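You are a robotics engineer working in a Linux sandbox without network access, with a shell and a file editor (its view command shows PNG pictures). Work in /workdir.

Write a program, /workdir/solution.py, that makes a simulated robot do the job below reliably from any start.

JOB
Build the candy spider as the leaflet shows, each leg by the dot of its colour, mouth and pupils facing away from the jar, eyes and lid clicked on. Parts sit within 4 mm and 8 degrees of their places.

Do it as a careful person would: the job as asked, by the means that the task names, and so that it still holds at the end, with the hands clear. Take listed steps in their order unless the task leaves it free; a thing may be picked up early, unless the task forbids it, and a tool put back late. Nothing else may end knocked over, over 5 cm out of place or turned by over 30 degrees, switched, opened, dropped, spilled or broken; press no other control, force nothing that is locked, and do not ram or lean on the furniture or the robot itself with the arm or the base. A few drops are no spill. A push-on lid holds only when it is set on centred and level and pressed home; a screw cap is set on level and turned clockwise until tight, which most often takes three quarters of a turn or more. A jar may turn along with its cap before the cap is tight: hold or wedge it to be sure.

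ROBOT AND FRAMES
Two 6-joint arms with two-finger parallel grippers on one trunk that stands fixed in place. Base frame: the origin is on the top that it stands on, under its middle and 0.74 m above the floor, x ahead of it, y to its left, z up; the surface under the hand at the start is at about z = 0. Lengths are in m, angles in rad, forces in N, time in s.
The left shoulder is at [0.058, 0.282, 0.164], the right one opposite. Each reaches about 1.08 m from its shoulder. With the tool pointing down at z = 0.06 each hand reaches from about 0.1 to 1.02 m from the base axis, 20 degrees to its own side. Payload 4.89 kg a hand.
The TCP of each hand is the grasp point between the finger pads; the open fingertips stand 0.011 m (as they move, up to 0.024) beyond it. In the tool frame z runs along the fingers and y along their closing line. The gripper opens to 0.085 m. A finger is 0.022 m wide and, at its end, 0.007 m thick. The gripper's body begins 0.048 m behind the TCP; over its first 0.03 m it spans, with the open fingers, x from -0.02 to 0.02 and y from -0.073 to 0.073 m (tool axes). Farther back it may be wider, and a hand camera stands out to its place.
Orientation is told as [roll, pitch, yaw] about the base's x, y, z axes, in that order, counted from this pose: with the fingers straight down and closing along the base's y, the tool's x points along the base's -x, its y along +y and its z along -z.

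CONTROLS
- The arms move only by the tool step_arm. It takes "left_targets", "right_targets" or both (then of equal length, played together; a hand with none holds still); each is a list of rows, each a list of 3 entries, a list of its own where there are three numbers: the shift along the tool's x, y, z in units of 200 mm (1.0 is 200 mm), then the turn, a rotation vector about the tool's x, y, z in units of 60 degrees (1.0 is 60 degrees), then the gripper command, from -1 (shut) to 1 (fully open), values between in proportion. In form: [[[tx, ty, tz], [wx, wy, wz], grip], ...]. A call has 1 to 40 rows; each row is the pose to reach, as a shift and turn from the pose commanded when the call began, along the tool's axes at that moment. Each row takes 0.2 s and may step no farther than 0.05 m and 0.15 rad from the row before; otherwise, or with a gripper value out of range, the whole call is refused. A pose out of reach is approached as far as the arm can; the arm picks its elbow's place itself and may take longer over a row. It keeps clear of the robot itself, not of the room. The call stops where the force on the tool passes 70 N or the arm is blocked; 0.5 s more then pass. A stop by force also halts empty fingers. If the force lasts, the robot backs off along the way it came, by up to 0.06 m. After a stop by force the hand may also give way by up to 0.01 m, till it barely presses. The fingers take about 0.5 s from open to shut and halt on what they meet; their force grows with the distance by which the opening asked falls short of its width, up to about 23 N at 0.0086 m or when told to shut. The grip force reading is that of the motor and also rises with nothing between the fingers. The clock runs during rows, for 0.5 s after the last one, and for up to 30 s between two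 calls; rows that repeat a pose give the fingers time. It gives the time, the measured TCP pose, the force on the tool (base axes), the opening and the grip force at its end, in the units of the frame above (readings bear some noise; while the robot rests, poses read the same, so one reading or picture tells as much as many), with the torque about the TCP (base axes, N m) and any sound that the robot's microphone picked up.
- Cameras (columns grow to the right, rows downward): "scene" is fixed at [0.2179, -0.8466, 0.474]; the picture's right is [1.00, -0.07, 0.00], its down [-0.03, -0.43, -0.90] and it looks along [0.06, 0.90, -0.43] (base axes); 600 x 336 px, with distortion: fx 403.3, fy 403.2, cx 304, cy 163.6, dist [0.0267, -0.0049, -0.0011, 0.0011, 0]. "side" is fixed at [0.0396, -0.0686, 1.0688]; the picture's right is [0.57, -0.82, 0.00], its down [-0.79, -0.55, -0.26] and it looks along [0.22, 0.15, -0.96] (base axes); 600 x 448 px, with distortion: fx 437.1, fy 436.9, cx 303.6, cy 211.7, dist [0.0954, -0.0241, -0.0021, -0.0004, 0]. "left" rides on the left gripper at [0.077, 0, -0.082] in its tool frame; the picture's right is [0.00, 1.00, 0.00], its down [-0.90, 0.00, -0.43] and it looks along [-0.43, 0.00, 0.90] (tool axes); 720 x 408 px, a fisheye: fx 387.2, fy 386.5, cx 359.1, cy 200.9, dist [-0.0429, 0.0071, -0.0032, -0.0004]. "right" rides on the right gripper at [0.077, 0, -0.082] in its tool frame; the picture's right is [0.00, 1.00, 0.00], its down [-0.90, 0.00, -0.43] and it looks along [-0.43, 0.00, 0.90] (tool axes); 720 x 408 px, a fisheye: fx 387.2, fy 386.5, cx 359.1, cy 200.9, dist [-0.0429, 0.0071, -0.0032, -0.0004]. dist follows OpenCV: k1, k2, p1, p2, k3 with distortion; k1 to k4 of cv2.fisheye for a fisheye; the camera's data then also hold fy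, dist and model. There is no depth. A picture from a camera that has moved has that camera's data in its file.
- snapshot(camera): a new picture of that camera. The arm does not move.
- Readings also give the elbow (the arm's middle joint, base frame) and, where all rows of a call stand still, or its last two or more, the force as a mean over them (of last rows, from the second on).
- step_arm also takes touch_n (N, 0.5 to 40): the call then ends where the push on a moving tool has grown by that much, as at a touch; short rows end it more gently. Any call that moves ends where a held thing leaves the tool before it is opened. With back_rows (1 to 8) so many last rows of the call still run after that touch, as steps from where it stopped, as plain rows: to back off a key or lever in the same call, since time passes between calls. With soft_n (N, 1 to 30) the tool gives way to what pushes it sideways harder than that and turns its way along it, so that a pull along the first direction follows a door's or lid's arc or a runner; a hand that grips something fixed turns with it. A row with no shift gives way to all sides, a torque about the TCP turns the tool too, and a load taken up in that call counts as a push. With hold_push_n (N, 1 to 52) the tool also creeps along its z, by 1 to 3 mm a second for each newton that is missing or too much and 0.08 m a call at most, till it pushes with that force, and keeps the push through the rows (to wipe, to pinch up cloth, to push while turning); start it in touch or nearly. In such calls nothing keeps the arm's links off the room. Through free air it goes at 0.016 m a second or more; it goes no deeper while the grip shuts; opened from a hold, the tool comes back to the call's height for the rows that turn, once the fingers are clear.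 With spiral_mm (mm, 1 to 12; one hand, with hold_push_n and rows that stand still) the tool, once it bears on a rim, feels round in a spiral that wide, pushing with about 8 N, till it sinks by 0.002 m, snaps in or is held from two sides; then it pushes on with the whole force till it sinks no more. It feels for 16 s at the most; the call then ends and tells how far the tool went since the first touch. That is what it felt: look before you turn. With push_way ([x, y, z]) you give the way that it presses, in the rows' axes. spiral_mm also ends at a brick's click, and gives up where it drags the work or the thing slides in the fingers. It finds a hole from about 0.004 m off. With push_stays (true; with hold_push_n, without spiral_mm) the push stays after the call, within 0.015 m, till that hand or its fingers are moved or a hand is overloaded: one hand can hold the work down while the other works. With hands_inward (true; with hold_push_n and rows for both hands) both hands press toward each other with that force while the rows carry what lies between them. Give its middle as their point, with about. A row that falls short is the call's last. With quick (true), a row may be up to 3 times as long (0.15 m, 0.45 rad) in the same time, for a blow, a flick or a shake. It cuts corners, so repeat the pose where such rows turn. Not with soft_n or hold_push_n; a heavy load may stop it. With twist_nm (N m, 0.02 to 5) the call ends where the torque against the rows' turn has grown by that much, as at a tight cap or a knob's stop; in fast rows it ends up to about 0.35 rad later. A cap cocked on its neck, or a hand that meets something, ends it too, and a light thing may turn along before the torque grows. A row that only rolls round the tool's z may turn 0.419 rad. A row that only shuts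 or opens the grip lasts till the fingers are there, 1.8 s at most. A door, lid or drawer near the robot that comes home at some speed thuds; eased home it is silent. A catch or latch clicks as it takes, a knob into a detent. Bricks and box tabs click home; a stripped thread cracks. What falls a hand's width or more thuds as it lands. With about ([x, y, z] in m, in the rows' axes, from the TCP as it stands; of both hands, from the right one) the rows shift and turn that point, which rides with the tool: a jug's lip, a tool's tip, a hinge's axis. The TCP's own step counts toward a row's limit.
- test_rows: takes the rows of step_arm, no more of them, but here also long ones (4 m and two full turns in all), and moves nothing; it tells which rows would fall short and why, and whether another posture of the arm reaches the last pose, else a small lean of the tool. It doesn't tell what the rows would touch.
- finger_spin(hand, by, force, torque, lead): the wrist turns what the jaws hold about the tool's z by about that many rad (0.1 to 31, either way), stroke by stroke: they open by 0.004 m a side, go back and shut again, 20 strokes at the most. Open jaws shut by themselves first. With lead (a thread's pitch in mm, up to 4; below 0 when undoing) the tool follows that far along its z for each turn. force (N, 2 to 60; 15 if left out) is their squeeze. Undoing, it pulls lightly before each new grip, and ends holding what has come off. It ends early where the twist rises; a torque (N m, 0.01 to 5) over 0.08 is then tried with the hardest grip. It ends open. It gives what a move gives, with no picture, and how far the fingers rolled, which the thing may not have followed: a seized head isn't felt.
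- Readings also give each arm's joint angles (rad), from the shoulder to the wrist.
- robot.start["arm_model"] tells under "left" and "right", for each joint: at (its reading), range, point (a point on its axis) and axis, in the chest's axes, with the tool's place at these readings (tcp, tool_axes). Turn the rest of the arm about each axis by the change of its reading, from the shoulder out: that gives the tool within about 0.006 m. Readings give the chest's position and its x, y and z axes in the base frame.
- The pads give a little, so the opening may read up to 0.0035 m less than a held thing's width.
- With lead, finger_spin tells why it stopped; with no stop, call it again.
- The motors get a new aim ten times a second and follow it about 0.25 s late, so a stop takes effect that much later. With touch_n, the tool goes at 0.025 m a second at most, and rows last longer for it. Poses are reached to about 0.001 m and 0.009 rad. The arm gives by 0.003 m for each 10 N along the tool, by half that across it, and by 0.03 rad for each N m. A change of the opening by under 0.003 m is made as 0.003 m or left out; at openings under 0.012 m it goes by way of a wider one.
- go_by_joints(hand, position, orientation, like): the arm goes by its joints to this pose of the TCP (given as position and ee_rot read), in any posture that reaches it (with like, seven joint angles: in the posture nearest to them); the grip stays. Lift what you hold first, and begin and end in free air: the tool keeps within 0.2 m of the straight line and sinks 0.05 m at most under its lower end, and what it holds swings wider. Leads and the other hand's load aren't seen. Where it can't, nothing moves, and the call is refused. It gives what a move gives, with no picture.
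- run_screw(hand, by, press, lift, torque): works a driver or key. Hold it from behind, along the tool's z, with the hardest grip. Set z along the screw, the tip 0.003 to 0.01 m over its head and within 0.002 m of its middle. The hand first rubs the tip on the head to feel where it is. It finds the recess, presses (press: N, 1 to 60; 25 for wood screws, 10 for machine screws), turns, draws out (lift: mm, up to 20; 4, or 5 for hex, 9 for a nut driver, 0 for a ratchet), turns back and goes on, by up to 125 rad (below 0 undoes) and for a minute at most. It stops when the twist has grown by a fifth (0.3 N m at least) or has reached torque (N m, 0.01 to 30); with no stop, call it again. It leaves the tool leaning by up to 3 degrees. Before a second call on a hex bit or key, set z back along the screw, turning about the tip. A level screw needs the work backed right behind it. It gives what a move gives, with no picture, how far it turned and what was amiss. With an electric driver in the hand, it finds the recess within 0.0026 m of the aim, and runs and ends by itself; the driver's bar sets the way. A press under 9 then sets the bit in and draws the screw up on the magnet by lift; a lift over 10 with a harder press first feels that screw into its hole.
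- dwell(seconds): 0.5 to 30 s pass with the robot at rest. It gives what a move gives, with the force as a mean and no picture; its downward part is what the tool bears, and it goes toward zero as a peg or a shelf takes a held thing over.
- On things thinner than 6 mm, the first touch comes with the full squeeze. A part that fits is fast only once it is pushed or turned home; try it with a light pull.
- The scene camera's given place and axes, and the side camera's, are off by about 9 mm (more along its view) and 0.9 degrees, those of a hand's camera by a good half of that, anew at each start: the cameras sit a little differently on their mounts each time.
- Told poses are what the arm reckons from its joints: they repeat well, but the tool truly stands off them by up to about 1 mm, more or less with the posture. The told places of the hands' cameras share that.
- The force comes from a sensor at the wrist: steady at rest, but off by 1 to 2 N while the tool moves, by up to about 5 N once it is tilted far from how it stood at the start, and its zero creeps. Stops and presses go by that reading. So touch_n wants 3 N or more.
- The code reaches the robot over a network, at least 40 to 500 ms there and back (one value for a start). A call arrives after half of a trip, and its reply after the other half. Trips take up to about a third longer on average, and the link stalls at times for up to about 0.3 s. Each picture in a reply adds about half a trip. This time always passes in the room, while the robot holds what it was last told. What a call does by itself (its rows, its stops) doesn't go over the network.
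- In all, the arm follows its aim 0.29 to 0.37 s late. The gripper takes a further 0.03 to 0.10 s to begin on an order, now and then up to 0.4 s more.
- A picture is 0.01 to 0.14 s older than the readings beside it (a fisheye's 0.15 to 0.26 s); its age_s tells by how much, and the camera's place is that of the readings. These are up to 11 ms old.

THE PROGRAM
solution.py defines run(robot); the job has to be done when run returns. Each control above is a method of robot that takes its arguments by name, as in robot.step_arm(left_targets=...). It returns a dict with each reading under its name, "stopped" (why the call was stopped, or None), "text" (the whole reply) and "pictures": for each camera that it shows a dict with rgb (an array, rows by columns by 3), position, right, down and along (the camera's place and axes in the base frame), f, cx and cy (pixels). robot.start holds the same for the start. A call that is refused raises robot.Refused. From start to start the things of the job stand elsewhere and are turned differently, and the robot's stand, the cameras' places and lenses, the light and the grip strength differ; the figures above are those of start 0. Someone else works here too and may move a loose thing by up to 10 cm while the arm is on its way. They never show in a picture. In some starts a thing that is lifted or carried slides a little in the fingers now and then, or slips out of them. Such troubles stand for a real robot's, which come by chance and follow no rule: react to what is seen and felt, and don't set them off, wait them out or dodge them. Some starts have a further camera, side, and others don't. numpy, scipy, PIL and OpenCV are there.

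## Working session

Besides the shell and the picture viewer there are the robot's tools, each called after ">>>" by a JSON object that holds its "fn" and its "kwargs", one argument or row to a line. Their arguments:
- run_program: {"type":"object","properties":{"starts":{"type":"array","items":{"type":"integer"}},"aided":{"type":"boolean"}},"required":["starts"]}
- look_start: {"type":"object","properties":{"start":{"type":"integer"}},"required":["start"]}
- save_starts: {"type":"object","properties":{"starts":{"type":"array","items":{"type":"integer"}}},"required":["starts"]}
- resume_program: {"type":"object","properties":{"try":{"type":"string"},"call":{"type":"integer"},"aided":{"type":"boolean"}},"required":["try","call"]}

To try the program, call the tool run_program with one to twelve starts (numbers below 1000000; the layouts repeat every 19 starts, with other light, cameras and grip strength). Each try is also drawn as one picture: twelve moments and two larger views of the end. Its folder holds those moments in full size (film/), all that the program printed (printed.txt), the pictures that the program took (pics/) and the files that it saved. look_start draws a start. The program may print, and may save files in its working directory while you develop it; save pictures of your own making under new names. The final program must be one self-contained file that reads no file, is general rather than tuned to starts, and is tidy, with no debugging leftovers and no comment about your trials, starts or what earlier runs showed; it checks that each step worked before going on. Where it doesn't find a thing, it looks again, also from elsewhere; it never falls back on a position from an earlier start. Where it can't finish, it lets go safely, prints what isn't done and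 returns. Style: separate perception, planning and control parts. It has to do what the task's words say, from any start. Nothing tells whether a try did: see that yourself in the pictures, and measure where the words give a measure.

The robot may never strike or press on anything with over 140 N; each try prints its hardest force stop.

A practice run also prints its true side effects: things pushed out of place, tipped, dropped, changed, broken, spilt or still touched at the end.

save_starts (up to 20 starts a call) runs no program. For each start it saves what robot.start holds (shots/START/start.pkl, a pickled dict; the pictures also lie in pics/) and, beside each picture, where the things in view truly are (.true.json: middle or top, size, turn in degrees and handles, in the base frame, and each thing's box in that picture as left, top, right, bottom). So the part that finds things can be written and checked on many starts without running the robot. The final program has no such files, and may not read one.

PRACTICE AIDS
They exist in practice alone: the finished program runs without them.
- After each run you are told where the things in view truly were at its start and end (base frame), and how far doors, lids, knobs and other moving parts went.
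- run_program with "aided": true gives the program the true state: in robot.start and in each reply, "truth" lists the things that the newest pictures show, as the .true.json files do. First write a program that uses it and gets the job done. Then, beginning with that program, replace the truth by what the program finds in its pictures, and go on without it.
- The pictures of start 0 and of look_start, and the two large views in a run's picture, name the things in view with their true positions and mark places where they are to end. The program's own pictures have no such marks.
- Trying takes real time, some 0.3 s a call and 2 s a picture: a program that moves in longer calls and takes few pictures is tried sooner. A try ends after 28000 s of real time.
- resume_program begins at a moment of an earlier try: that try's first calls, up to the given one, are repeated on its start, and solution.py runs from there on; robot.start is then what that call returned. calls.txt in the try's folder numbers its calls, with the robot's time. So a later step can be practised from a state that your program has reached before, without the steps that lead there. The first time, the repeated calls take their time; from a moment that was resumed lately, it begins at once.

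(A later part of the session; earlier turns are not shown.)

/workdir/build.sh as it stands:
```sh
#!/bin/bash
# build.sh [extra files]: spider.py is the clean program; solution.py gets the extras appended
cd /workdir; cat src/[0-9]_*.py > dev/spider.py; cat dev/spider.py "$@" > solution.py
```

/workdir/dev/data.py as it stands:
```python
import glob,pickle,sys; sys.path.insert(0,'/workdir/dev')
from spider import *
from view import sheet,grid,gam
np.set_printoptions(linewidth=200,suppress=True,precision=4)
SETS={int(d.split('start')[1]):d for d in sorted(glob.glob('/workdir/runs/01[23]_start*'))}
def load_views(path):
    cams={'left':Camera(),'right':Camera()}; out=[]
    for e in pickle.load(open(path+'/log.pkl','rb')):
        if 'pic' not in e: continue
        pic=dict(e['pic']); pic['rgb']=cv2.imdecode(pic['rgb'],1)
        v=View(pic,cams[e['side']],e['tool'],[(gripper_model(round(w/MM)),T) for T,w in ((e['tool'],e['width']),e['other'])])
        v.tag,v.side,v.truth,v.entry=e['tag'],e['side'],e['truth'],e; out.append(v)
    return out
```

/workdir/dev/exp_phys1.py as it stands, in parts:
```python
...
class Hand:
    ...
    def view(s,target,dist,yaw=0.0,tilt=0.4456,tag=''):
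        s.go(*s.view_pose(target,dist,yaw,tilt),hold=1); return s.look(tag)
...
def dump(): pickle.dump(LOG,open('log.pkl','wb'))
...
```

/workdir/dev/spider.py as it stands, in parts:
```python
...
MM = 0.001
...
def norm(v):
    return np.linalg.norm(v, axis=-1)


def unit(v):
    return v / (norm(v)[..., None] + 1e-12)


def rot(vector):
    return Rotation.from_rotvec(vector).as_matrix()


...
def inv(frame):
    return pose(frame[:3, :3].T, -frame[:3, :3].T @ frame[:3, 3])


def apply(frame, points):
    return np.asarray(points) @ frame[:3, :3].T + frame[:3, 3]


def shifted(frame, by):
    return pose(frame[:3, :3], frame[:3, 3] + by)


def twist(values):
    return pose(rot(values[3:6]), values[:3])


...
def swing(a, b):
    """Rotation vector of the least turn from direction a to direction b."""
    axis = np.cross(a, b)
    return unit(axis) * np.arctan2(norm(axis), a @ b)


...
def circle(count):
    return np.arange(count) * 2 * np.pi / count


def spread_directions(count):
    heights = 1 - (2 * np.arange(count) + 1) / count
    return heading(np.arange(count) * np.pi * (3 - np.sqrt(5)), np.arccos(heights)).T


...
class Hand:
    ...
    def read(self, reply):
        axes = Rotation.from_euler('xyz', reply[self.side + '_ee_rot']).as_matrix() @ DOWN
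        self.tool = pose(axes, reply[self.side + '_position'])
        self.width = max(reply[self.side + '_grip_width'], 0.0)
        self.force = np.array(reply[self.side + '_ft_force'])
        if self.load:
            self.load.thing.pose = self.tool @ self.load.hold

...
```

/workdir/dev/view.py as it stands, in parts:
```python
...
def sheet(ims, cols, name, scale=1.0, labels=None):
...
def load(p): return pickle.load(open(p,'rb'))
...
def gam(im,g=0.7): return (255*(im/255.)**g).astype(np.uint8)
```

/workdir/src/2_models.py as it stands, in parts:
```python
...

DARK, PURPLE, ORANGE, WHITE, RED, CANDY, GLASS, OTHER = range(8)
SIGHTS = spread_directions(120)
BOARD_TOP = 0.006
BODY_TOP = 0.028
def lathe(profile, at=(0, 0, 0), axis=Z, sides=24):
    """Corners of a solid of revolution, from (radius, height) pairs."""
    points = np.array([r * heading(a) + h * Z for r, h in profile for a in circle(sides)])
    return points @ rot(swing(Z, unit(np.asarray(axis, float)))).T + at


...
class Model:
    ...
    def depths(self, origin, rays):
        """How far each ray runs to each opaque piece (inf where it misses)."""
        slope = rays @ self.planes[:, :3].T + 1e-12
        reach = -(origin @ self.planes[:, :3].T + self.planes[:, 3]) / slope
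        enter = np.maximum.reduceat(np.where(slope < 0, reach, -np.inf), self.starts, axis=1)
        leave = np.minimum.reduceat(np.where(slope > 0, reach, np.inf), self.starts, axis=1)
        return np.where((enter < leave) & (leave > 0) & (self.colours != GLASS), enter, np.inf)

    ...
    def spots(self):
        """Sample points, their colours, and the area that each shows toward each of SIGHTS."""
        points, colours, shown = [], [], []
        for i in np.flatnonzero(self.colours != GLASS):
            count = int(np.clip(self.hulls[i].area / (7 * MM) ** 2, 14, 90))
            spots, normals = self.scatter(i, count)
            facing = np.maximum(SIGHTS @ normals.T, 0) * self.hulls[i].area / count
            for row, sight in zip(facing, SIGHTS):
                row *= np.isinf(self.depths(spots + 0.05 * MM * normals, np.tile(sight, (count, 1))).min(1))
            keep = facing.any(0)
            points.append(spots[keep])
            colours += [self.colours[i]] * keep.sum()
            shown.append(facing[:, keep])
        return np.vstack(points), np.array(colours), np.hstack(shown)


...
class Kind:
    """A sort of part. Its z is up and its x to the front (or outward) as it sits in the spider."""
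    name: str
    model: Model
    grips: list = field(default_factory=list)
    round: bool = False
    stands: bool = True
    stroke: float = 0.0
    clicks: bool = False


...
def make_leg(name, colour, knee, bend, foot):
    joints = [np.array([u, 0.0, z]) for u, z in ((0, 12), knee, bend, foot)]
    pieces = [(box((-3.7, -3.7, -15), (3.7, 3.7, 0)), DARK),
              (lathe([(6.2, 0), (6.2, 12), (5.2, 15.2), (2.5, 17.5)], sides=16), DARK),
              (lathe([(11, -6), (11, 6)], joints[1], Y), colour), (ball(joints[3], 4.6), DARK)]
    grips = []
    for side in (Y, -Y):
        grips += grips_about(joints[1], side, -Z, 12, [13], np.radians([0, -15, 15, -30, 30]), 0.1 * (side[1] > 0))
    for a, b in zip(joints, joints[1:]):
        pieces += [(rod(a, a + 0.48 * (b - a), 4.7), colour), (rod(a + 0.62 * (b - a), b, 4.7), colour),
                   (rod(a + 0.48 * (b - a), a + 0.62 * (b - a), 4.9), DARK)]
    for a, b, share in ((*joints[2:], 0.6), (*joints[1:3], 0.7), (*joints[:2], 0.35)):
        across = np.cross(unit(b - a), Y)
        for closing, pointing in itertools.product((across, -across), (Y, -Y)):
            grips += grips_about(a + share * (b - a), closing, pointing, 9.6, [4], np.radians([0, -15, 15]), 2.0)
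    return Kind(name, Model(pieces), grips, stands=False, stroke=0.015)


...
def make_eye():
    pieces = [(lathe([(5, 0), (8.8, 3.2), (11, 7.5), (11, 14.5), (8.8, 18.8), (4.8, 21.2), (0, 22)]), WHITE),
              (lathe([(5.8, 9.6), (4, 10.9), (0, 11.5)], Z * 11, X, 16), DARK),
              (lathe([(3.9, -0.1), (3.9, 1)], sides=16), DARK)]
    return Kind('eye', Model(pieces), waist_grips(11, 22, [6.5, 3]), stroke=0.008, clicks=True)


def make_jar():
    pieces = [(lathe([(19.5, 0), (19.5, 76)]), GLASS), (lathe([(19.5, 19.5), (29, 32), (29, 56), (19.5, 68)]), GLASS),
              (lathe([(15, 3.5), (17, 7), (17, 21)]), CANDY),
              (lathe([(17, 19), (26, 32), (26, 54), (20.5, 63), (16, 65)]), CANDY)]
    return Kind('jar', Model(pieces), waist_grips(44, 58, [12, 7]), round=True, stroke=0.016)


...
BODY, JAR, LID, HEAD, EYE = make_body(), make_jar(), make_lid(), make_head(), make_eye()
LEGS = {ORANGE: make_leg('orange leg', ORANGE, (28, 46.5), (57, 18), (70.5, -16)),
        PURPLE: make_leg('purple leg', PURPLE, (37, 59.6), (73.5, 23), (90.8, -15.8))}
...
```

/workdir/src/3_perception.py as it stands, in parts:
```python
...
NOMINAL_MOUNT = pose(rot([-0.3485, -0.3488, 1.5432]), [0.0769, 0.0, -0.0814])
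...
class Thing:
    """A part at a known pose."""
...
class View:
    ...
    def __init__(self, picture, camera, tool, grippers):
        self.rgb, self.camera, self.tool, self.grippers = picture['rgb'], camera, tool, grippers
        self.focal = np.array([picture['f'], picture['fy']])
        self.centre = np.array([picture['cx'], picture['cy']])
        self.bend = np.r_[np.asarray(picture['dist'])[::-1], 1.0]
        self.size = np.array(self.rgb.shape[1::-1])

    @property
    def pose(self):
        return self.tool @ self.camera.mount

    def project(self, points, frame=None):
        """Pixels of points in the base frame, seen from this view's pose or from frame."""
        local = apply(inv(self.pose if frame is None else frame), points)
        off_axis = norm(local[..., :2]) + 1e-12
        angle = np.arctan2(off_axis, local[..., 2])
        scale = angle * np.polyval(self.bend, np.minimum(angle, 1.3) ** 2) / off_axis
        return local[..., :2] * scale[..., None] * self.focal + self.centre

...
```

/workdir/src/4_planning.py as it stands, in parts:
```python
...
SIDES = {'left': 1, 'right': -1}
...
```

View /workdir/v/a.png

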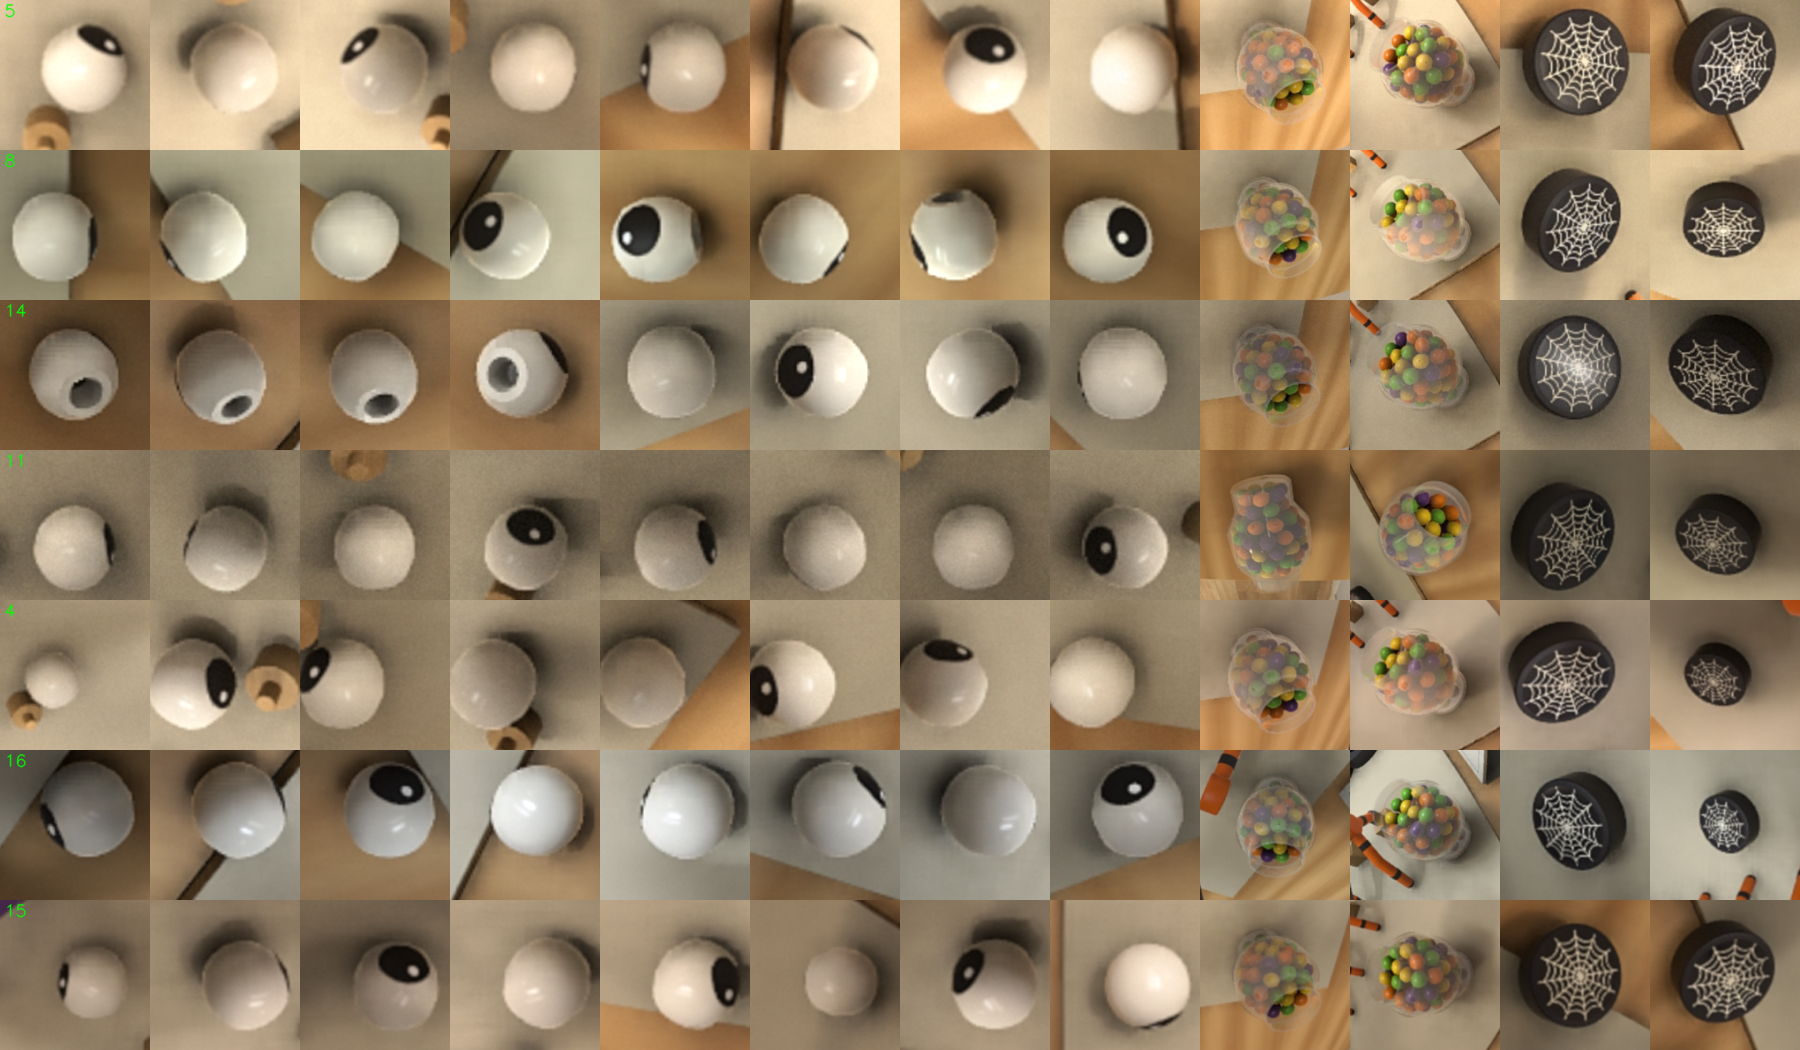

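```bash
cd /workdir; cat >> src/3_perception.py <<'EOF'
EOF
python - <<'EOF'
p='/workdir/src/3_perception.py'; s=open(p).read()
s=s.replace('''        self.size = np.array(self.rgb.shape[1::-1])
''','''        self.size = np.array(self.rgb.shape[1::-1])
        self.maps = {}
''')
s=s.rstrip('\n')+'''

    def shows(self, pixels, border=2):
        return ((pixels > border) & (pixels < self.size - 1 - border)).all(-1)

    @functools.cached_property
    def image(self):
        """The picture, smoothed and scaled so that the lit board is about 1 in each channel."""
        image = cv2.GaussianBlur(self.rgb.astype(np.float32), (0, 0), 0.7) / self.camera.balance
        return image / np.percentile(image[:300:4, ::4].mean(2), 75).astype(np.float32)

    def likeness(self, colour):
        """For each pixel, from 0 to 1, how well it passes for the colour."""
        if colour not in self.maps:
            self.maps[colour] = self.classify(colour).astype(np.float32)
        return self.maps[colour]

    def classify(self, colour):
        red, green, blue = np.log(self.image + 0.06).transpose(2, 0, 1)
        warm, cold, light = red - green, blue - green, self.image.max(2)
        if colour == PURPLE:
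            return ramp(cold, 0.22, 0.42) * ramp(warm, 0.0, 0.1)
        if colour == ORANGE:
            return ramp(warm, 0.33, 0.5) * ramp(cold, 0.0, -0.12) * ramp(light, 0.25, 0.4)
        if colour == RED:
            return ramp(warm, 0.45, 0.7) * ramp(cold, 0.3, 0.15) * ramp(cold, -0.25, -0.1)
        if colour == DARK:
            return ramp(light, 0.62, 0.4) * ramp(np.hypot(warm, cold - 0.1), 0.36, 0.22)
        if colour == CANDY:
            return ramp(self.gaudiness(warm, cold), 0.025, 0.05)
        if colour == GLASS:
            return 1 - self.likeness(CANDY)
        around = cv2.morphologyEx(light, cv2.MORPH_CLOSE, np.ones((33, 33), np.uint8))
        hollow = ramp(light / (around + 0.01), 0.85, 0.6)
        return hollow if colour == HOLLOW else 1 - hollow

    def gaudiness(self, warm, cold):
        """The spread of hues round each pixel, in the direction in which it is least."""
        size = 0.006 * self.focal[0] / max(self.pose[2, 3] - 0.04, 0.15)

        def mean(values):
            return cv2.GaussianBlur(values, (0, 0), size)

        warm, cold = warm * (self.image.max(2) > 0.3), cold * (self.image.max(2) > 0.3)
        a, b = mean(warm * warm) - mean(warm) ** 2, mean(cold * cold) - mean(cold) ** 2
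        c = mean(warm * cold) - mean(warm) * mean(cold)
        return np.sqrt(np.maximum((a + b) / 2 - np.hypot((a - b) / 2, c), 0))


def ramp(values, low, high):
    return np.clip((values - low) / (high - low), 0, 1)


def sample(image, pixels):
    """Values of an image at an array of pixels (rows by columns by 2)."""
    return cv2.remap(image, pixels.astype(np.float32), None, cv2.INTER_LINEAR, borderMode=cv2.BORDER_REPLICATE)


def table_grid(x, y, z, step):
    """Points of a level rectangle, rows along x and columns along y."""
    return np.stack(np.meshgrid(np.arange(*x, step), np.arange(*y, step), [z], indexing='ij'), -1)[:, :, 0]


def balance_colours(views):
    """Take the board, which fills the middle of the table, as each camera's grey."""
    grid = table_grid((0.22, 0.48), (-0.3, 0.3), BOARD_TOP, 0.01)
    for camera in {view.camera for view in views}:
        seen = [(view.rgb, view.project(grid)) for view in views if view.camera is camera]
        colours = np.vstack([sample(rgb, pixels)[views[0].shows(pixels)] for rgb, pixels in seen]).astype(np.float32)
        colours = colours[(colours.mean(1) > np.percentile(colours.mean(1), 40)) & (colours.max(1) < 253)]
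        camera.balance = np.median(colours / colours.mean(1, keepdims=True), axis=0)


'''
open(p,'w').write(s)
p='/workdir/src/2_models.py'; s=open(p).read()
s=s.replace("DARK, PURPLE, ORANGE, WHITE, RED, CANDY, GLASS, OTHER = range(8)","DARK, PURPLE, ORANGE, WHITE, HOLLOW, RED, CANDY, GLASS, OTHER = range(9)")
s=s.replace(" & (self.colours != GLASS), enter",", enter").replace("each opaque piece","each piece").replace("for i in np.flatnonzero(self.colours != GLASS):","for i in range(len(self.hulls)):")
s=s.replace("(lathe([(3.9, -0.1), (3.9, 1)], sides=16), DARK)","(lathe([(3.9, -0.1), (3.9, 1)], sides=16), HOLLOW)")
a=s.index("    pieces = [(lathe([(19.5, 0), (19.5, 76)])"); b=s.index("    return Kind('jar'")
s=s[:a]+'''    pieces = [(lathe([(19.5, 0), (19.5, 22)], sides=32), CANDY), (lathe([(19.5, 66), (19.5, 76)], sides=32), GLASS),
              (lathe([(19.5, 19.5), (29, 32), (29, 56), (19.5, 68)], sides=32), CANDY)]
'''+s[b:]
open(p,'w').write(s)
EOF
./build.sh; sed -i 's/^    return out$/    balance_colours([v for v in out if v.tag=="over"])\n    return out/' dev/data.py
cat > /tmp/a.py <<'EOF'
from data import *
ims=[];lab=[]
for s in (5,8,9,11,16,4):
    V=load_views(SETS[s]); o=[v for v in V if v.tag=='over']; print(s,o[0].camera.balance,o[-1].camera.balance)
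    for v in (o[2],o[7],[v for v in V if v.tag[0]=='head'][1],[v for v in V if v.tag[0]=='jar'][0]):
        L=v.likeness; m=np.stack([L(ORANGE)+0.6*L(PURPLE)+L(RED),0.5*L(ORANGE)+0.7*L(CANDY),L(PURPLE)],-1)+0.35*L(DARK)[...,None]*[0.6,1,1.3]
        ims.append((np.clip(m,0,1)*255).astype(np.uint8)); lab.append(s)
sheet(ims,4,'a',0.55,lab)
EOF
./py /tmp/a.py
```

```text
5 [1.1296 1.024  0.8462] [1.131  1.0257 0.8433]
8 [1.0845 1.0391 0.8756] [1.1213 1.0276 0.8504]
9 [1.0909 1.013  0.8959] [1.1111 1.0143 0.8747]
11 [1.1388 1.0267 0.8344] [1.1232 1.0358 0.8403]
16 [1.0463 1.0193 0.9343] [1.0581 1.026  0.9156]
4 [1.1306 1.0184 0.8511] [1.1221 1.0125 0.8648]
```

View /workdir/v/a.png

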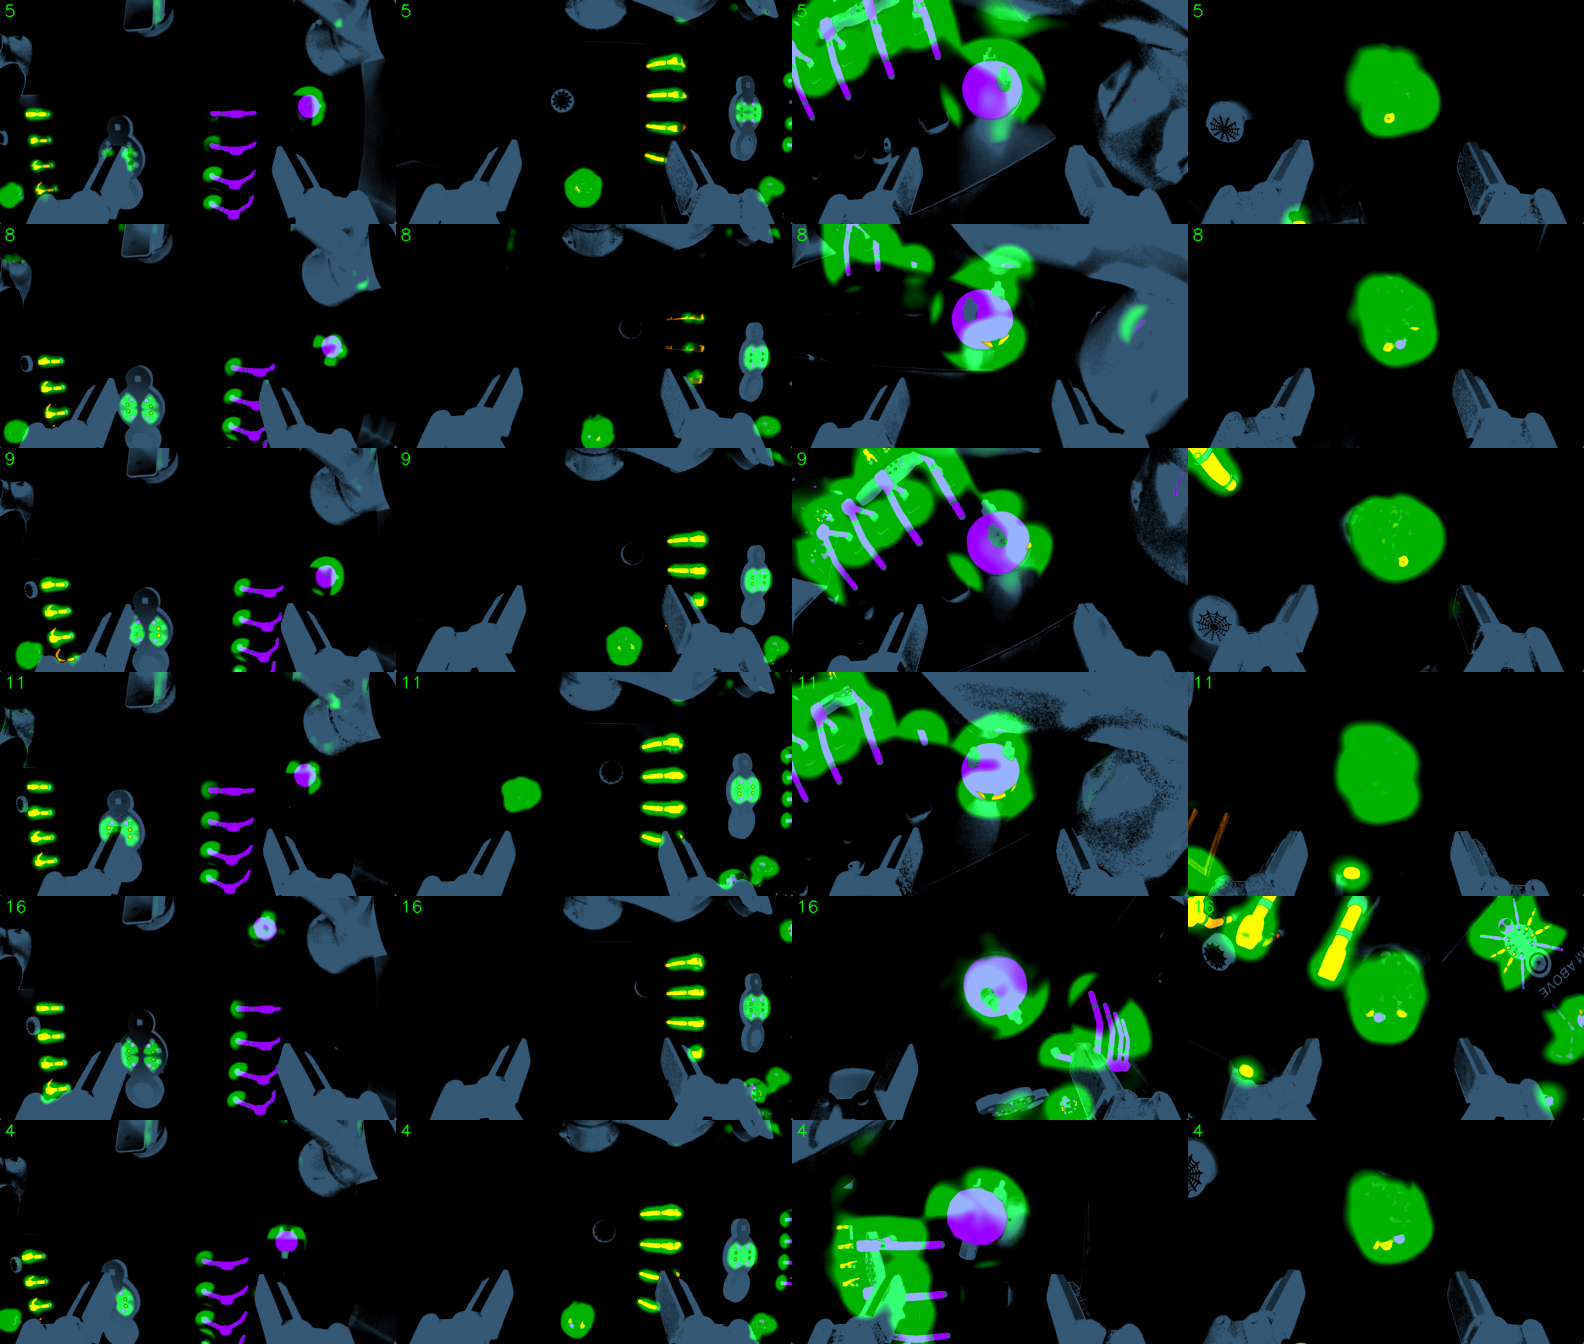

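```bash
cd /workdir; python - <<'EOF'
p='/workdir/src/3_perception.py'; s=open(p).read()
s=s.replace('''            return ramp(warm, 0.33, 0.5) * ramp(cold, 0.0, -0.12) * ramp(light, 0.25, 0.4)''','''            return ramp(warm + 0.5 * cold, 0.15, 0.27) * ramp(cold, 0.04, -0.06) * ramp(light, 0.2, 0.35)''')
s=s.replace('''            return ramp(light, 0.62, 0.4) * ramp(np.hypot(warm, cold - 0.1), 0.36, 0.22)''','''            grey = ramp(np.hypot(warm, cold - 0.1), 0.36, 0.22)
            return ramp(self.image[..., 0] - np.clip(cold, 0, 0.25), 0.56, 0.34) * grey''')
s=s.replace('''        if colour == CANDY:
''','''        if colour == GREEN:
            return ramp(-warm, 0.04, 0.12) * ramp(-cold, 0.0, 0.08) * ramp(light, 0.25, 0.4)
        if colour == CANDY:
''')
s=s.replace('''def ramp(values''','''    def uncovered(self, solids):
        """1 for the pixels that show neither a gripper nor any of the solids, else 0."""
        mask = np.ones(self.rgb.shape[:2], np.uint8)
        for model, frame in self.grippers + list(solids):
            for corners in model.corners:
                points = apply(frame, corners)
                if len(points) <= 8:
                    points = np.vstack([points, ((points[:, None] + points) / 2).reshape(-1, 3)])
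                points = points[unit(points - self.pose[:3, 3]) @ self.pose[:3, 2] > 0.25]
                if len(points) > 2:
                    cv2.fillConvexPoly(mask, cv2.convexHull(self.project(points).round().astype(np.int32)), 0)
        return cv2.erode(mask, np.ones((5, 5), np.uint8), borderValue=0).astype(np.float32)


def ramp(values''').replace('''0))


    def uncovered''','''0))

    def uncovered''')
s+='''class ColourScore:
    """Rates many poses of a model at once by how much of it lies on pixels of the right colours."""

    def __init__(self, model, views, solids):
        self.model, self.views = model, views
        self.points, self.colours, shown = model.spots
        shares = {colour: shown[:, self.colours == colour].sum() / shown.sum() for colour in set(self.colours)}
        self.shown = shown / np.sqrt([shares[colour] for colour in self.colours])
        self.shown /= self.shown.sum(1).mean()
        self.masks = [view.uncovered(solids) for view in views]
        self.maps = [{colour: (2 * cv2.GaussianBlur(view.likeness(colour), (0, 0), 1.0) - 1) * mask for colour in shares}
                     for view, mask in zip(views, self.masks)]

    def __call__(self, poses):
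        points = self.points @ poses[:, :3, :3].transpose(0, 2, 1) + poses[:, None, :3, 3]
        total = np.zeros(len(poses))
        for view, maps in zip(self.views, self.maps):
            sight = np.einsum('hji,hj->hi', poses[:, :3, :3], view.pose[:3, 3] - points.mean(1))
            weights, pixels = self.shown[(sight @ SIGHTS.T).argmax(1)], view.project(points)
            for colour, image in maps.items():
                own = self.colours == colour
                total += (weights[:, own] * sample(image, pixels[:, own])).sum(1)
        return total / len(self.views)


def jostled(poses, middle, shift, turn, random):
    """Each of the poses, moved at random about the model's middle by about shift and turn (per axis)."""
    moved = poses.copy()
    moved[:, :3, :3] = rot(random.normal(size=(len(poses), 3)) * turn) @ poses[:, :3, :3]
    moved[:, :3, 3] += (poses[:, :3, :3] - moved[:, :3, :3]) @ middle + random.normal(size=(len(poses), 3)) * shift
    return moved


def resting_poses(kind, place, floor, spread, count, upright, random):
    """Random poses in which a part might rest on the floor, with its middle near place."""
    downs = [-Z] if upright else kind.lies_on
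    axes = np.array([rot(swing(down, -Z)) for down in downs])
    heights = floor - (axes[:, 2] @ kind.model.outline.T).min(1) + 0 * floor
    chosen = random.integers(len(axes), size=count)
    poses = np.tile(np.eye(4), (count, 1, 1))
    poses[:, :3, :3] = rot(random.uniform(0, 2 * np.pi, (count, 1)) * Z) @ axes[chosen]
    poses[:, :3, 3] = place + random.uniform(-spread, spread, (count, 3)) - poses[:, :3, :3] @ kind.model.middle
    poses[:, 2, 3] = heights[chosen]
    return poses


def climb(score, poses, keep, shift, turn):
    """The best few distinct ones of the poses, each moved uphill on the score; the best first."""
    model, random = score.model, np.random.default_rng(0)
    landmarks, best = model.outline[::max(len(model.outline) // 12, 1)], []
    for candidate in poses[np.argsort(-score(poses))[:200]]:
        if len(best) < keep and all(norm(apply(candidate, landmarks) - apply(other, landmarks)).max() > 0.5 * model.radius
                                    for other in best):
            best.append(candidate)
    best, rows = np.array(best), np.arange(len(best))
    for scale in 0.75 ** np.arange(8):
        tries = jostled(np.repeat(best, 30, axis=0), model.middle, shift * scale, turn * scale, random)
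        tries[::30] = best
        values = score(tries).reshape(-1, 30)
        best = tries[rows * 30 + values.argmax(1)]
    return best[np.argsort(-values.max(1))]


class Outline:
    """The visible outline of a model's pieces in one view, and the picture's edges across it."""

    def __init__(self, view, model, frame, solids, reach):
        self.view = view
        self.points, self.normals, pieces = self.trace(model, frame)
        self.pixels = view.project(apply(frame, self.points))
        keep = view.shows(self.pixels, 4) & self.visible(model, frame, solids, pieces)
        self.points, self.normals, self.pixels = self.points[keep], self.normals[keep], self.pixels[keep]
        self.colours = model.colours[pieces[keep]]
        self.offsets = np.arange(-4 * int(reach), 4 * int(reach) + 1) / 4
        self.edges = self.find_edges() if keep.any() else np.zeros((0, len(self.offsets)))

    def trace(self, model, frame):
        points, normals, pieces = [], [], []
        for index, corners in enumerate(model.corners):
            pixels = self.view.project(apply(frame, corners))
            ring = cv2.convexHull(pixels.astype(np.float32), returnPoints=False)[:, 0]
            sides = pixels[np.roll(ring, -1)] - pixels[ring]
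            lengths = norm(sides) + 1e-9
            ends = np.cumsum(lengths)
            count = int(np.clip(ends[-1] / 2.5, 8, 150))
            marks = (np.arange(count) + 0.5) / count * ends[-1]
            side = np.searchsorted(ends, marks)
            back = ((ends[side] - marks) / lengths[side])[:, None]
            points.append(corners[ring[side]] * back + corners[np.roll(ring, -1)[side]] * (1 - back))
            normals.append(unit(sides[side][:, ::-1] * (1, -1)))
            pieces += [index] * count
        return np.vstack(points), np.vstack(normals), np.array(pieces)

    def visible(self, model, frame, solids, pieces):
        """Whether each point is in sight and borders on another colour."""
        origin = self.view.pose[:3, 3]
        inner, outer = (self.view.rays(self.pixels + self.normals * step) for step in (-0.7, 1.5))
        own, beside = (model.depths(apply(inv(frame), origin), rays @ frame[:3, :3]) for rays in (inner, outer))
        distance = norm(apply(frame, self.points) - origin)
        keep = (own.argmin(1) == pieces) & (np.isinf(beside.min(1)) | (model.colours[beside.argmin(1)] != model.colours[pieces]))
        for other, place in self.view.grippers + list(solids):
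            middle = apply(place, other.middle) - origin
            near = np.flatnonzero(keep & (norm(np.cross(inner, middle)) < other.radius + 2 * MM))
            for rays in (inner, outer) if len(near) else ():
                keep[near] &= other.depths(apply(inv(place), origin), rays[near] @ place[:3, :3]).min(1) > distance[near]
        return keep

    def find_edges(self):
        """For each point and offset, from 0 to 1, how likely the piece's edge lies there."""
        steps = np.arange(self.offsets[0] - 3, self.offsets[-1] + 3.1, 0.25)
        lines = self.pixels[:, None] + self.normals[:, None] * steps[:, None]
        shades = np.sqrt(sample(self.view.image, lines))
        contrast = norm(shades[:, 6:] - shades[:, :-6])[:, 8:-8]
        middle = contrast[:, 1:-1]
        edges = (middle > contrast[:, :-2]) * (middle >= contrast[:, 2:]) * middle ** 2 / (middle ** 2 + 0.022 ** 2)
        for colour in set(self.colours) - {CANDY, GLASS, WHITE}:
            own = self.colours == colour
            like = sample(self.view.likeness(colour), lines[own])
            strongest = cv2.dilate(middle[own], np.ones((1, 25), np.uint8))
            edges[own] *= np.clip(0.1 + 1.5 * (like[:, 3:-21] - like[:, 21:-3]), 0, 1) * middle[own] / (strongest + 1e-6)
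        return edges

    def slopes(self, frame, pivot):
        """How far each point moves across the outline (px) for each of six small moves about pivot."""
        moves = [pivot @ twist(step) @ inv(pivot) @ frame for step in np.eye(6) * 1e-4]
        return np.column_stack([((self.view.project(apply(moved, self.points)) - self.pixels) * self.normals).sum(1) / 1e-4
                                for moved in moves])

    def match(self, expected, blur):
        """The offset of the edge near each expected offset, and the trust in it."""
        weights = self.edges * np.exp(-0.5 * ((self.offsets - expected[:, None]) / blur) ** 2)
        mass = weights.sum(1) + 1e-9
        return weights @ self.offsets / mass, np.minimum(mass, 1.0)


def best_shift(outlines, slopes, ranges):
    """The shift within ranges (per axis) that lays the outlines on the most edges."""
    axes = [np.linspace(-size, size, 2 * int(min(size / MM, 7)) + 1) * (size >= MM) for size in ranges]
    shifts = np.array(list(itertools.product(*axes)))
    total = np.zeros(len(shifts))
    for outline, slope in zip(outlines, slopes):
        spread = np.minimum(outline.edges @ np.exp(-0.5 * ((outline.offsets[:, None] - outline.offsets) / 1.3) ** 2), 1)
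        columns = ((slope[::2, :3] @ shifts.T - outline.offsets[0]) * 4).round().astype(int)
        total += np.take_along_axis(spread[::2], columns.clip(0, len(outline.offsets) - 1), 1).sum(0)
    return shifts[np.argmax(total * (1 - 0.05 * norm(shifts / np.maximum(ranges, MM)) ** 2))]


@dataclass
class Fit:
    """A fitted pose, and the share of its outline that lies on edges."""
    pose: np.ndarray
    support: float
    outlines: list


def fit_edges(model, start, views, solids, slack, axes=None):
    """Move a model from start till its outline lies on the pictures' edges.

    slack tells how far start may be off, along and about axes (those of the base if left out).
    """
    slack, frame, moved = np.array(slack, float), start, np.zeros(6)
    scale = max(view.focal[0] / norm(view.pose[:3, 3] - apply(start, model.middle)) for view in views)
    wide = np.clip(1.3 * scale * slack[:3].max(), 6, 24)
    for reach, blurs in ((wide, (2.5, 2.0, 2.0, 1.5, 1.5)), (5, (2.0, 1.5, 1.5, 1.2, 1.0)), (3, (1.0, 1.0, 0.8, 0.8))):
        pivot = pose(axes, apply(frame, model.middle))
        outlines = [Outline(view, model, frame, solids, reach) for view in views]
        slopes = [outline.slopes(frame, pivot) for outline in outlines]
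        step = np.r_[best_shift(outlines, slopes, slack[:3]) if reach > 5 else np.zeros(3), 0, 0, 0]
        for blur in blurs:
            offsets, trust = np.hstack([outline.match(slope @ step, blur) for outline, slope in zip(outlines, slopes)])
            weighted = np.vstack(slopes).T * trust * 0.5
            step = np.linalg.solve(weighted @ np.vstack(slopes) + np.diag(slack ** -2), weighted @ offsets - moved / slack ** 2)
        frame, moved = pivot @ twist(step) @ inv(pivot) @ frame, moved + step
    return Fit(frame, trust.sum() / (len(trust) + 10), outlines)


def level_slack(shift, turn, height=0.5 * MM):
    """The slack of a part that stands upright at a known height."""
    return shift, shift, height, 0.004, 0.004, turn


def free_slack(shift, turn):
    return shift, shift, shift, turn, turn, turn


def calibrate(camera, views, body):
    """Find the camera's true place on its tool from views of the body's dots; gives the body's pose."""
    matches, random = [], np.random.default_rng(0)
    for view in views:
        score = ColourScore(BODY.model, [view], [])
        guesses = jostled(np.tile(body, (400, 1, 1)), 0 * Z, (0.012, 0.012, 0), 0.03 * Z, random)
        guess = climb(score, guesses, 2, np.array([3, 3, 6]) * MM, 0.02 * Z)[0]
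        fit = fit_edges(BODY.model, guess, [view], [], (3 * MM, 3 * MM, 5 * MM, 0.02, 0.02, 0.05))
        outline = Outline(view, BODY.model, fit.pose, [], 3)
        offsets, trust = outline.match(np.zeros(len(outline.points)), 1.0)
        dots = outline.colours != DARK
        if dots.sum() > 40 and trust[dots].mean() > 0.4:
            found = outline.pixels + outline.normals * offsets[:, None]
            matches.append((view, outline.points[dots], outline.normals[dots], found[dots], np.sqrt(trust[dots])))
    if len(matches) < 5:
        return None

    def placed(values):
        return pose(rot(Z * values[9]), values[6:9])

    def misses(values):
        mount = NOMINAL_MOUNT @ twist(values[:6])
        rows = [((view.project(apply(placed(values), points), view.tool @ mount) - found) * normals).sum(1) * trust
                for view, points, normals, found, trust in matches]
        return np.concatenate(rows + [[(values[8] - BODY_TOP) / (0.3 * MM)]])

    values = np.r_[np.zeros(6), body[:3, 3], np.arctan2(body[1, 0], body[0, 0])]
    for loss in ('linear', 'soft_l1'):
        values = least_squares(misses, values, x_scale=MM, loss=loss, f_scale=0.5).x
    camera.mount = NOMINAL_MOUNT @ twist(values[:6])
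    camera.misses = misses(values)
    return placed(values)


'''
s=s.replace("(axes[:, 2] @ kind.model.outline.T).min(1) + 0 * floor","(axes[:, 2] @ kind.model.outline.T).min(1)")
s=s.replace('''        return ((pixels > border)''','''        return ((pixels > border)''')
open(p,'w').write(s)
p='/workdir/src/2_models.py'; s=open(p).read()
s=s.replace("RED, CANDY, GLASS, OTHER = range(9)","RED, GREEN, CANDY, GLASS, OTHER = range(10)")
s=s.replace("    round: bool = False\n","    lies_on: np.ndarray = field(default_factory=lambda: spread_directions(80))\n    round: bool = False\n")
s=s.replace("grips, stands=False,","grips, np.array([Y, -Y]), stands=False,")
open(p,'w').write(s)
EOF
./build.sh; cat >> dev/data.py <<'EOF'
KINDS={'spider body':BODY,'globe jar':JAR,'cobweb lid':LID,'spider head':HEAD,'googly eye':EYE,'short spider leg':LEGS[ORANGE],'long spider leg':LEGS[PURPLE]}
def truth_things(V):
    seen={}
    for v in V:
        for t in v.truth:
            if t['name'] in KINDS: seen[(t['name'],round(t['centre'][0],2),round(t['centre'][1],2))]=t
    out=[]
    for t in seen.values():
        k=KINDS[t['name']]; A=rot(Z*np.radians(t['yaw']+(90 if k is BODY else 0 if 'leg' in k.name else -90)))
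        th=Thing(k,pose(A,np.array(t['centre'])-A@k.model.middle)); th.t=t; out.append(th)
    return out
def calibrated(s):
    V=load_views(SETS[s]); M=pickle.load(open('/workdir/dev/mounts.pkl','rb'))[s]
    for v in V: v.camera.mount=M[v.side]
    return V
def overlay(v,model,T,r=None,size=300,solids=()):
    c=v.project(apply(T,model.middle)); r=r or int(1.15*model.radius*387/norm(v.pose[:3,3]-apply(T,model.middle))); k=size/(2*r)
    M=np.array([[k,0,(r-c[0])*k],[0,k,(r-c[1])*k]]); im=cv2.warpAffine(gam(v.rgb,0.8),M,(size,size),flags=cv2.INTER_CUBIC)
    o=Outline(v,model,T,solids,3); off,tr=o.match(np.zeros(len(o.points)),1.0)
    for p,t in zip(o.pixels@M[:,:2].T+M[:,2],tr): cv2.circle(im,tuple(p.round().astype(int)),1,(0,255,0) if t>0.4 else (255,0,0),-1)
    return im
EOF
cat > dev/t_cal.py <<'EOF'
from data import *; import time
M={}
for s,d in SETS.items():
    V=load_views(d); b=[t for t in truth_things(V) if t.kind is BODY][0]; M[s]={}
    for side in SIDES:
        c=[v for v in V if v.tag=='cal' and v.side==side]; t=time.time()
        B=calibrate(c[0].camera,c,shifted(b.pose,[0.008,-0.005,0])); cam=c[0].camera; M[s][side]=cam.mount; D=inv(NOMINAL_MOUNT)@cam.mount
        print(s,side,len(c),None if B is None else ((B[:3,3]*1000).round(2),np.degrees(np.arctan2(B[1,0],B[0,0])).round(2),len(cam.misses),cam.misses.std().round(2)),(D[:3,3]*1000).round(1),round(time.time()-t,1))
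pickle.dump(M,open('/workdir/dev/mounts.pkl','wb'))
EOF
./py dev/t_cal.py 2>&1 | sed 's/np.float64//g; s/array//'
```

```text
11 left 7 (([303.83, -60.28,  27.97]), (-0.03), 718, (0.25)) [ 0.6 -5.7 -8. ] 1.0
11 right 8 (([304.27, -60.03,  28.11]), (-0.01), 810, (0.26)) [ 4.  -3.5  2. ] 1.0
14 left 7 (([303.86, -59.96,  28.42]), (-0.03), 761, (0.31)) [ 0.7 -1.8  3.6] 0.8
14 right 8 (([303.92, -60.23,  28.62]), (0.0), 803, (0.29)) [ 1.7  3.3 -2.1] 0.9
4 left 8 (([354.19, -60.09,  28.29]), (0.02), 802, (0.27)) [ 7.3 -4.3  0.4] 0.9
4 right 8 (([354.37, -59.8 ,  28.84]), (0.02), 803, (0.3)) [ 5.5 -0.4  0.4] 0.9
0 left 8 (([304.17, -10.1 ,  28.42]), (0.0), 830, (0.26)) [3.  2.7 9.3] 0.9
0 right 8 (([303.72, -10.05,  27.82]), (-0.01), 845, (0.32)) [-1.   1.6 11.5] 0.9
12 left 8 (([ 304.41, -109.71,   28.04]), (0.09), 808, (0.26)) [-0.9 -6.5  3.4] 0.9
12 right 8 (([ 304.02, -109.74,   28.17]), (0.09), 798, (0.28)) [-0.1 -0.3 -0.6] 0.9
13 left 8 (([ 353.84, -110.57,   27.7 ]), (0.02), 810, (0.29)) [-2.8 -0.7  1.8] 0.9
13 right 8 (([ 354.2 , -109.77,   28.27]), (0.06), 806, (0.26)) [ 0.5  0.5 -0.5] 0.9
15 left 8 (([354.11,  -9.61,  28.19]), (0.01), 798, (0.31)) [-4.  -2.8  0.5] 0.9
15 right 8 (([353.8 ,  -9.88,  28.48]), (0.03), 795, (0.24)) [ 0.4  0.  -2.4] 1.0
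16 left 8 (([303.53, -10.21,  28.37]), (-0.01), 835, (0.27)) [-3.1  1.6  8.8] 1.0
16 right 8 (([303.4 , -10.1 ,  27.98]), (0.07), 785, (0.29)) [ -0.5   2.1 -12.1] 0.9
3 left 7 (([303.66, -59.74,  28.34]), (-0.02), 763, (0.27)) [ 0.6 -2.1  4.5] 0.9
3 right 8 (([303.97, -59.95,  28.19]), (0.01), 797, (0.3)) [ 2.1  0.3 -3.5] 1.3
5 left 7 (([303.86, -59.95,  27.95]), (0.04), 745, (0.21)) [-1.6  0.5  0.1] 1.0
5 right 8 (([303.79, -59.93,  28.29]), (0.01), 814, (0.23)) [0.1 4.7 1.2] 1.0
8 left 8 (([354.15, -10.18,  28.65]), (-0.11), 798, (0.29)) [ 5.5 -3.4 -0.8] 1.0
8 right 8 (([354.22, -10.04,  28.09]), (-0.08), 796, (0.43)) [-0.1  3.4 -4.6] 1.0
9 left 8 (([354.35,  -9.78,  28.05]), (0.05), 814, (0.32)) [-6.  -3.8  5.6] 0.9
9 right 8 (([354.06,  -9.92,  28.28]), (-0.0), 798, (0.31)) [ 0.6  6.6 -6.7] 0.9
```

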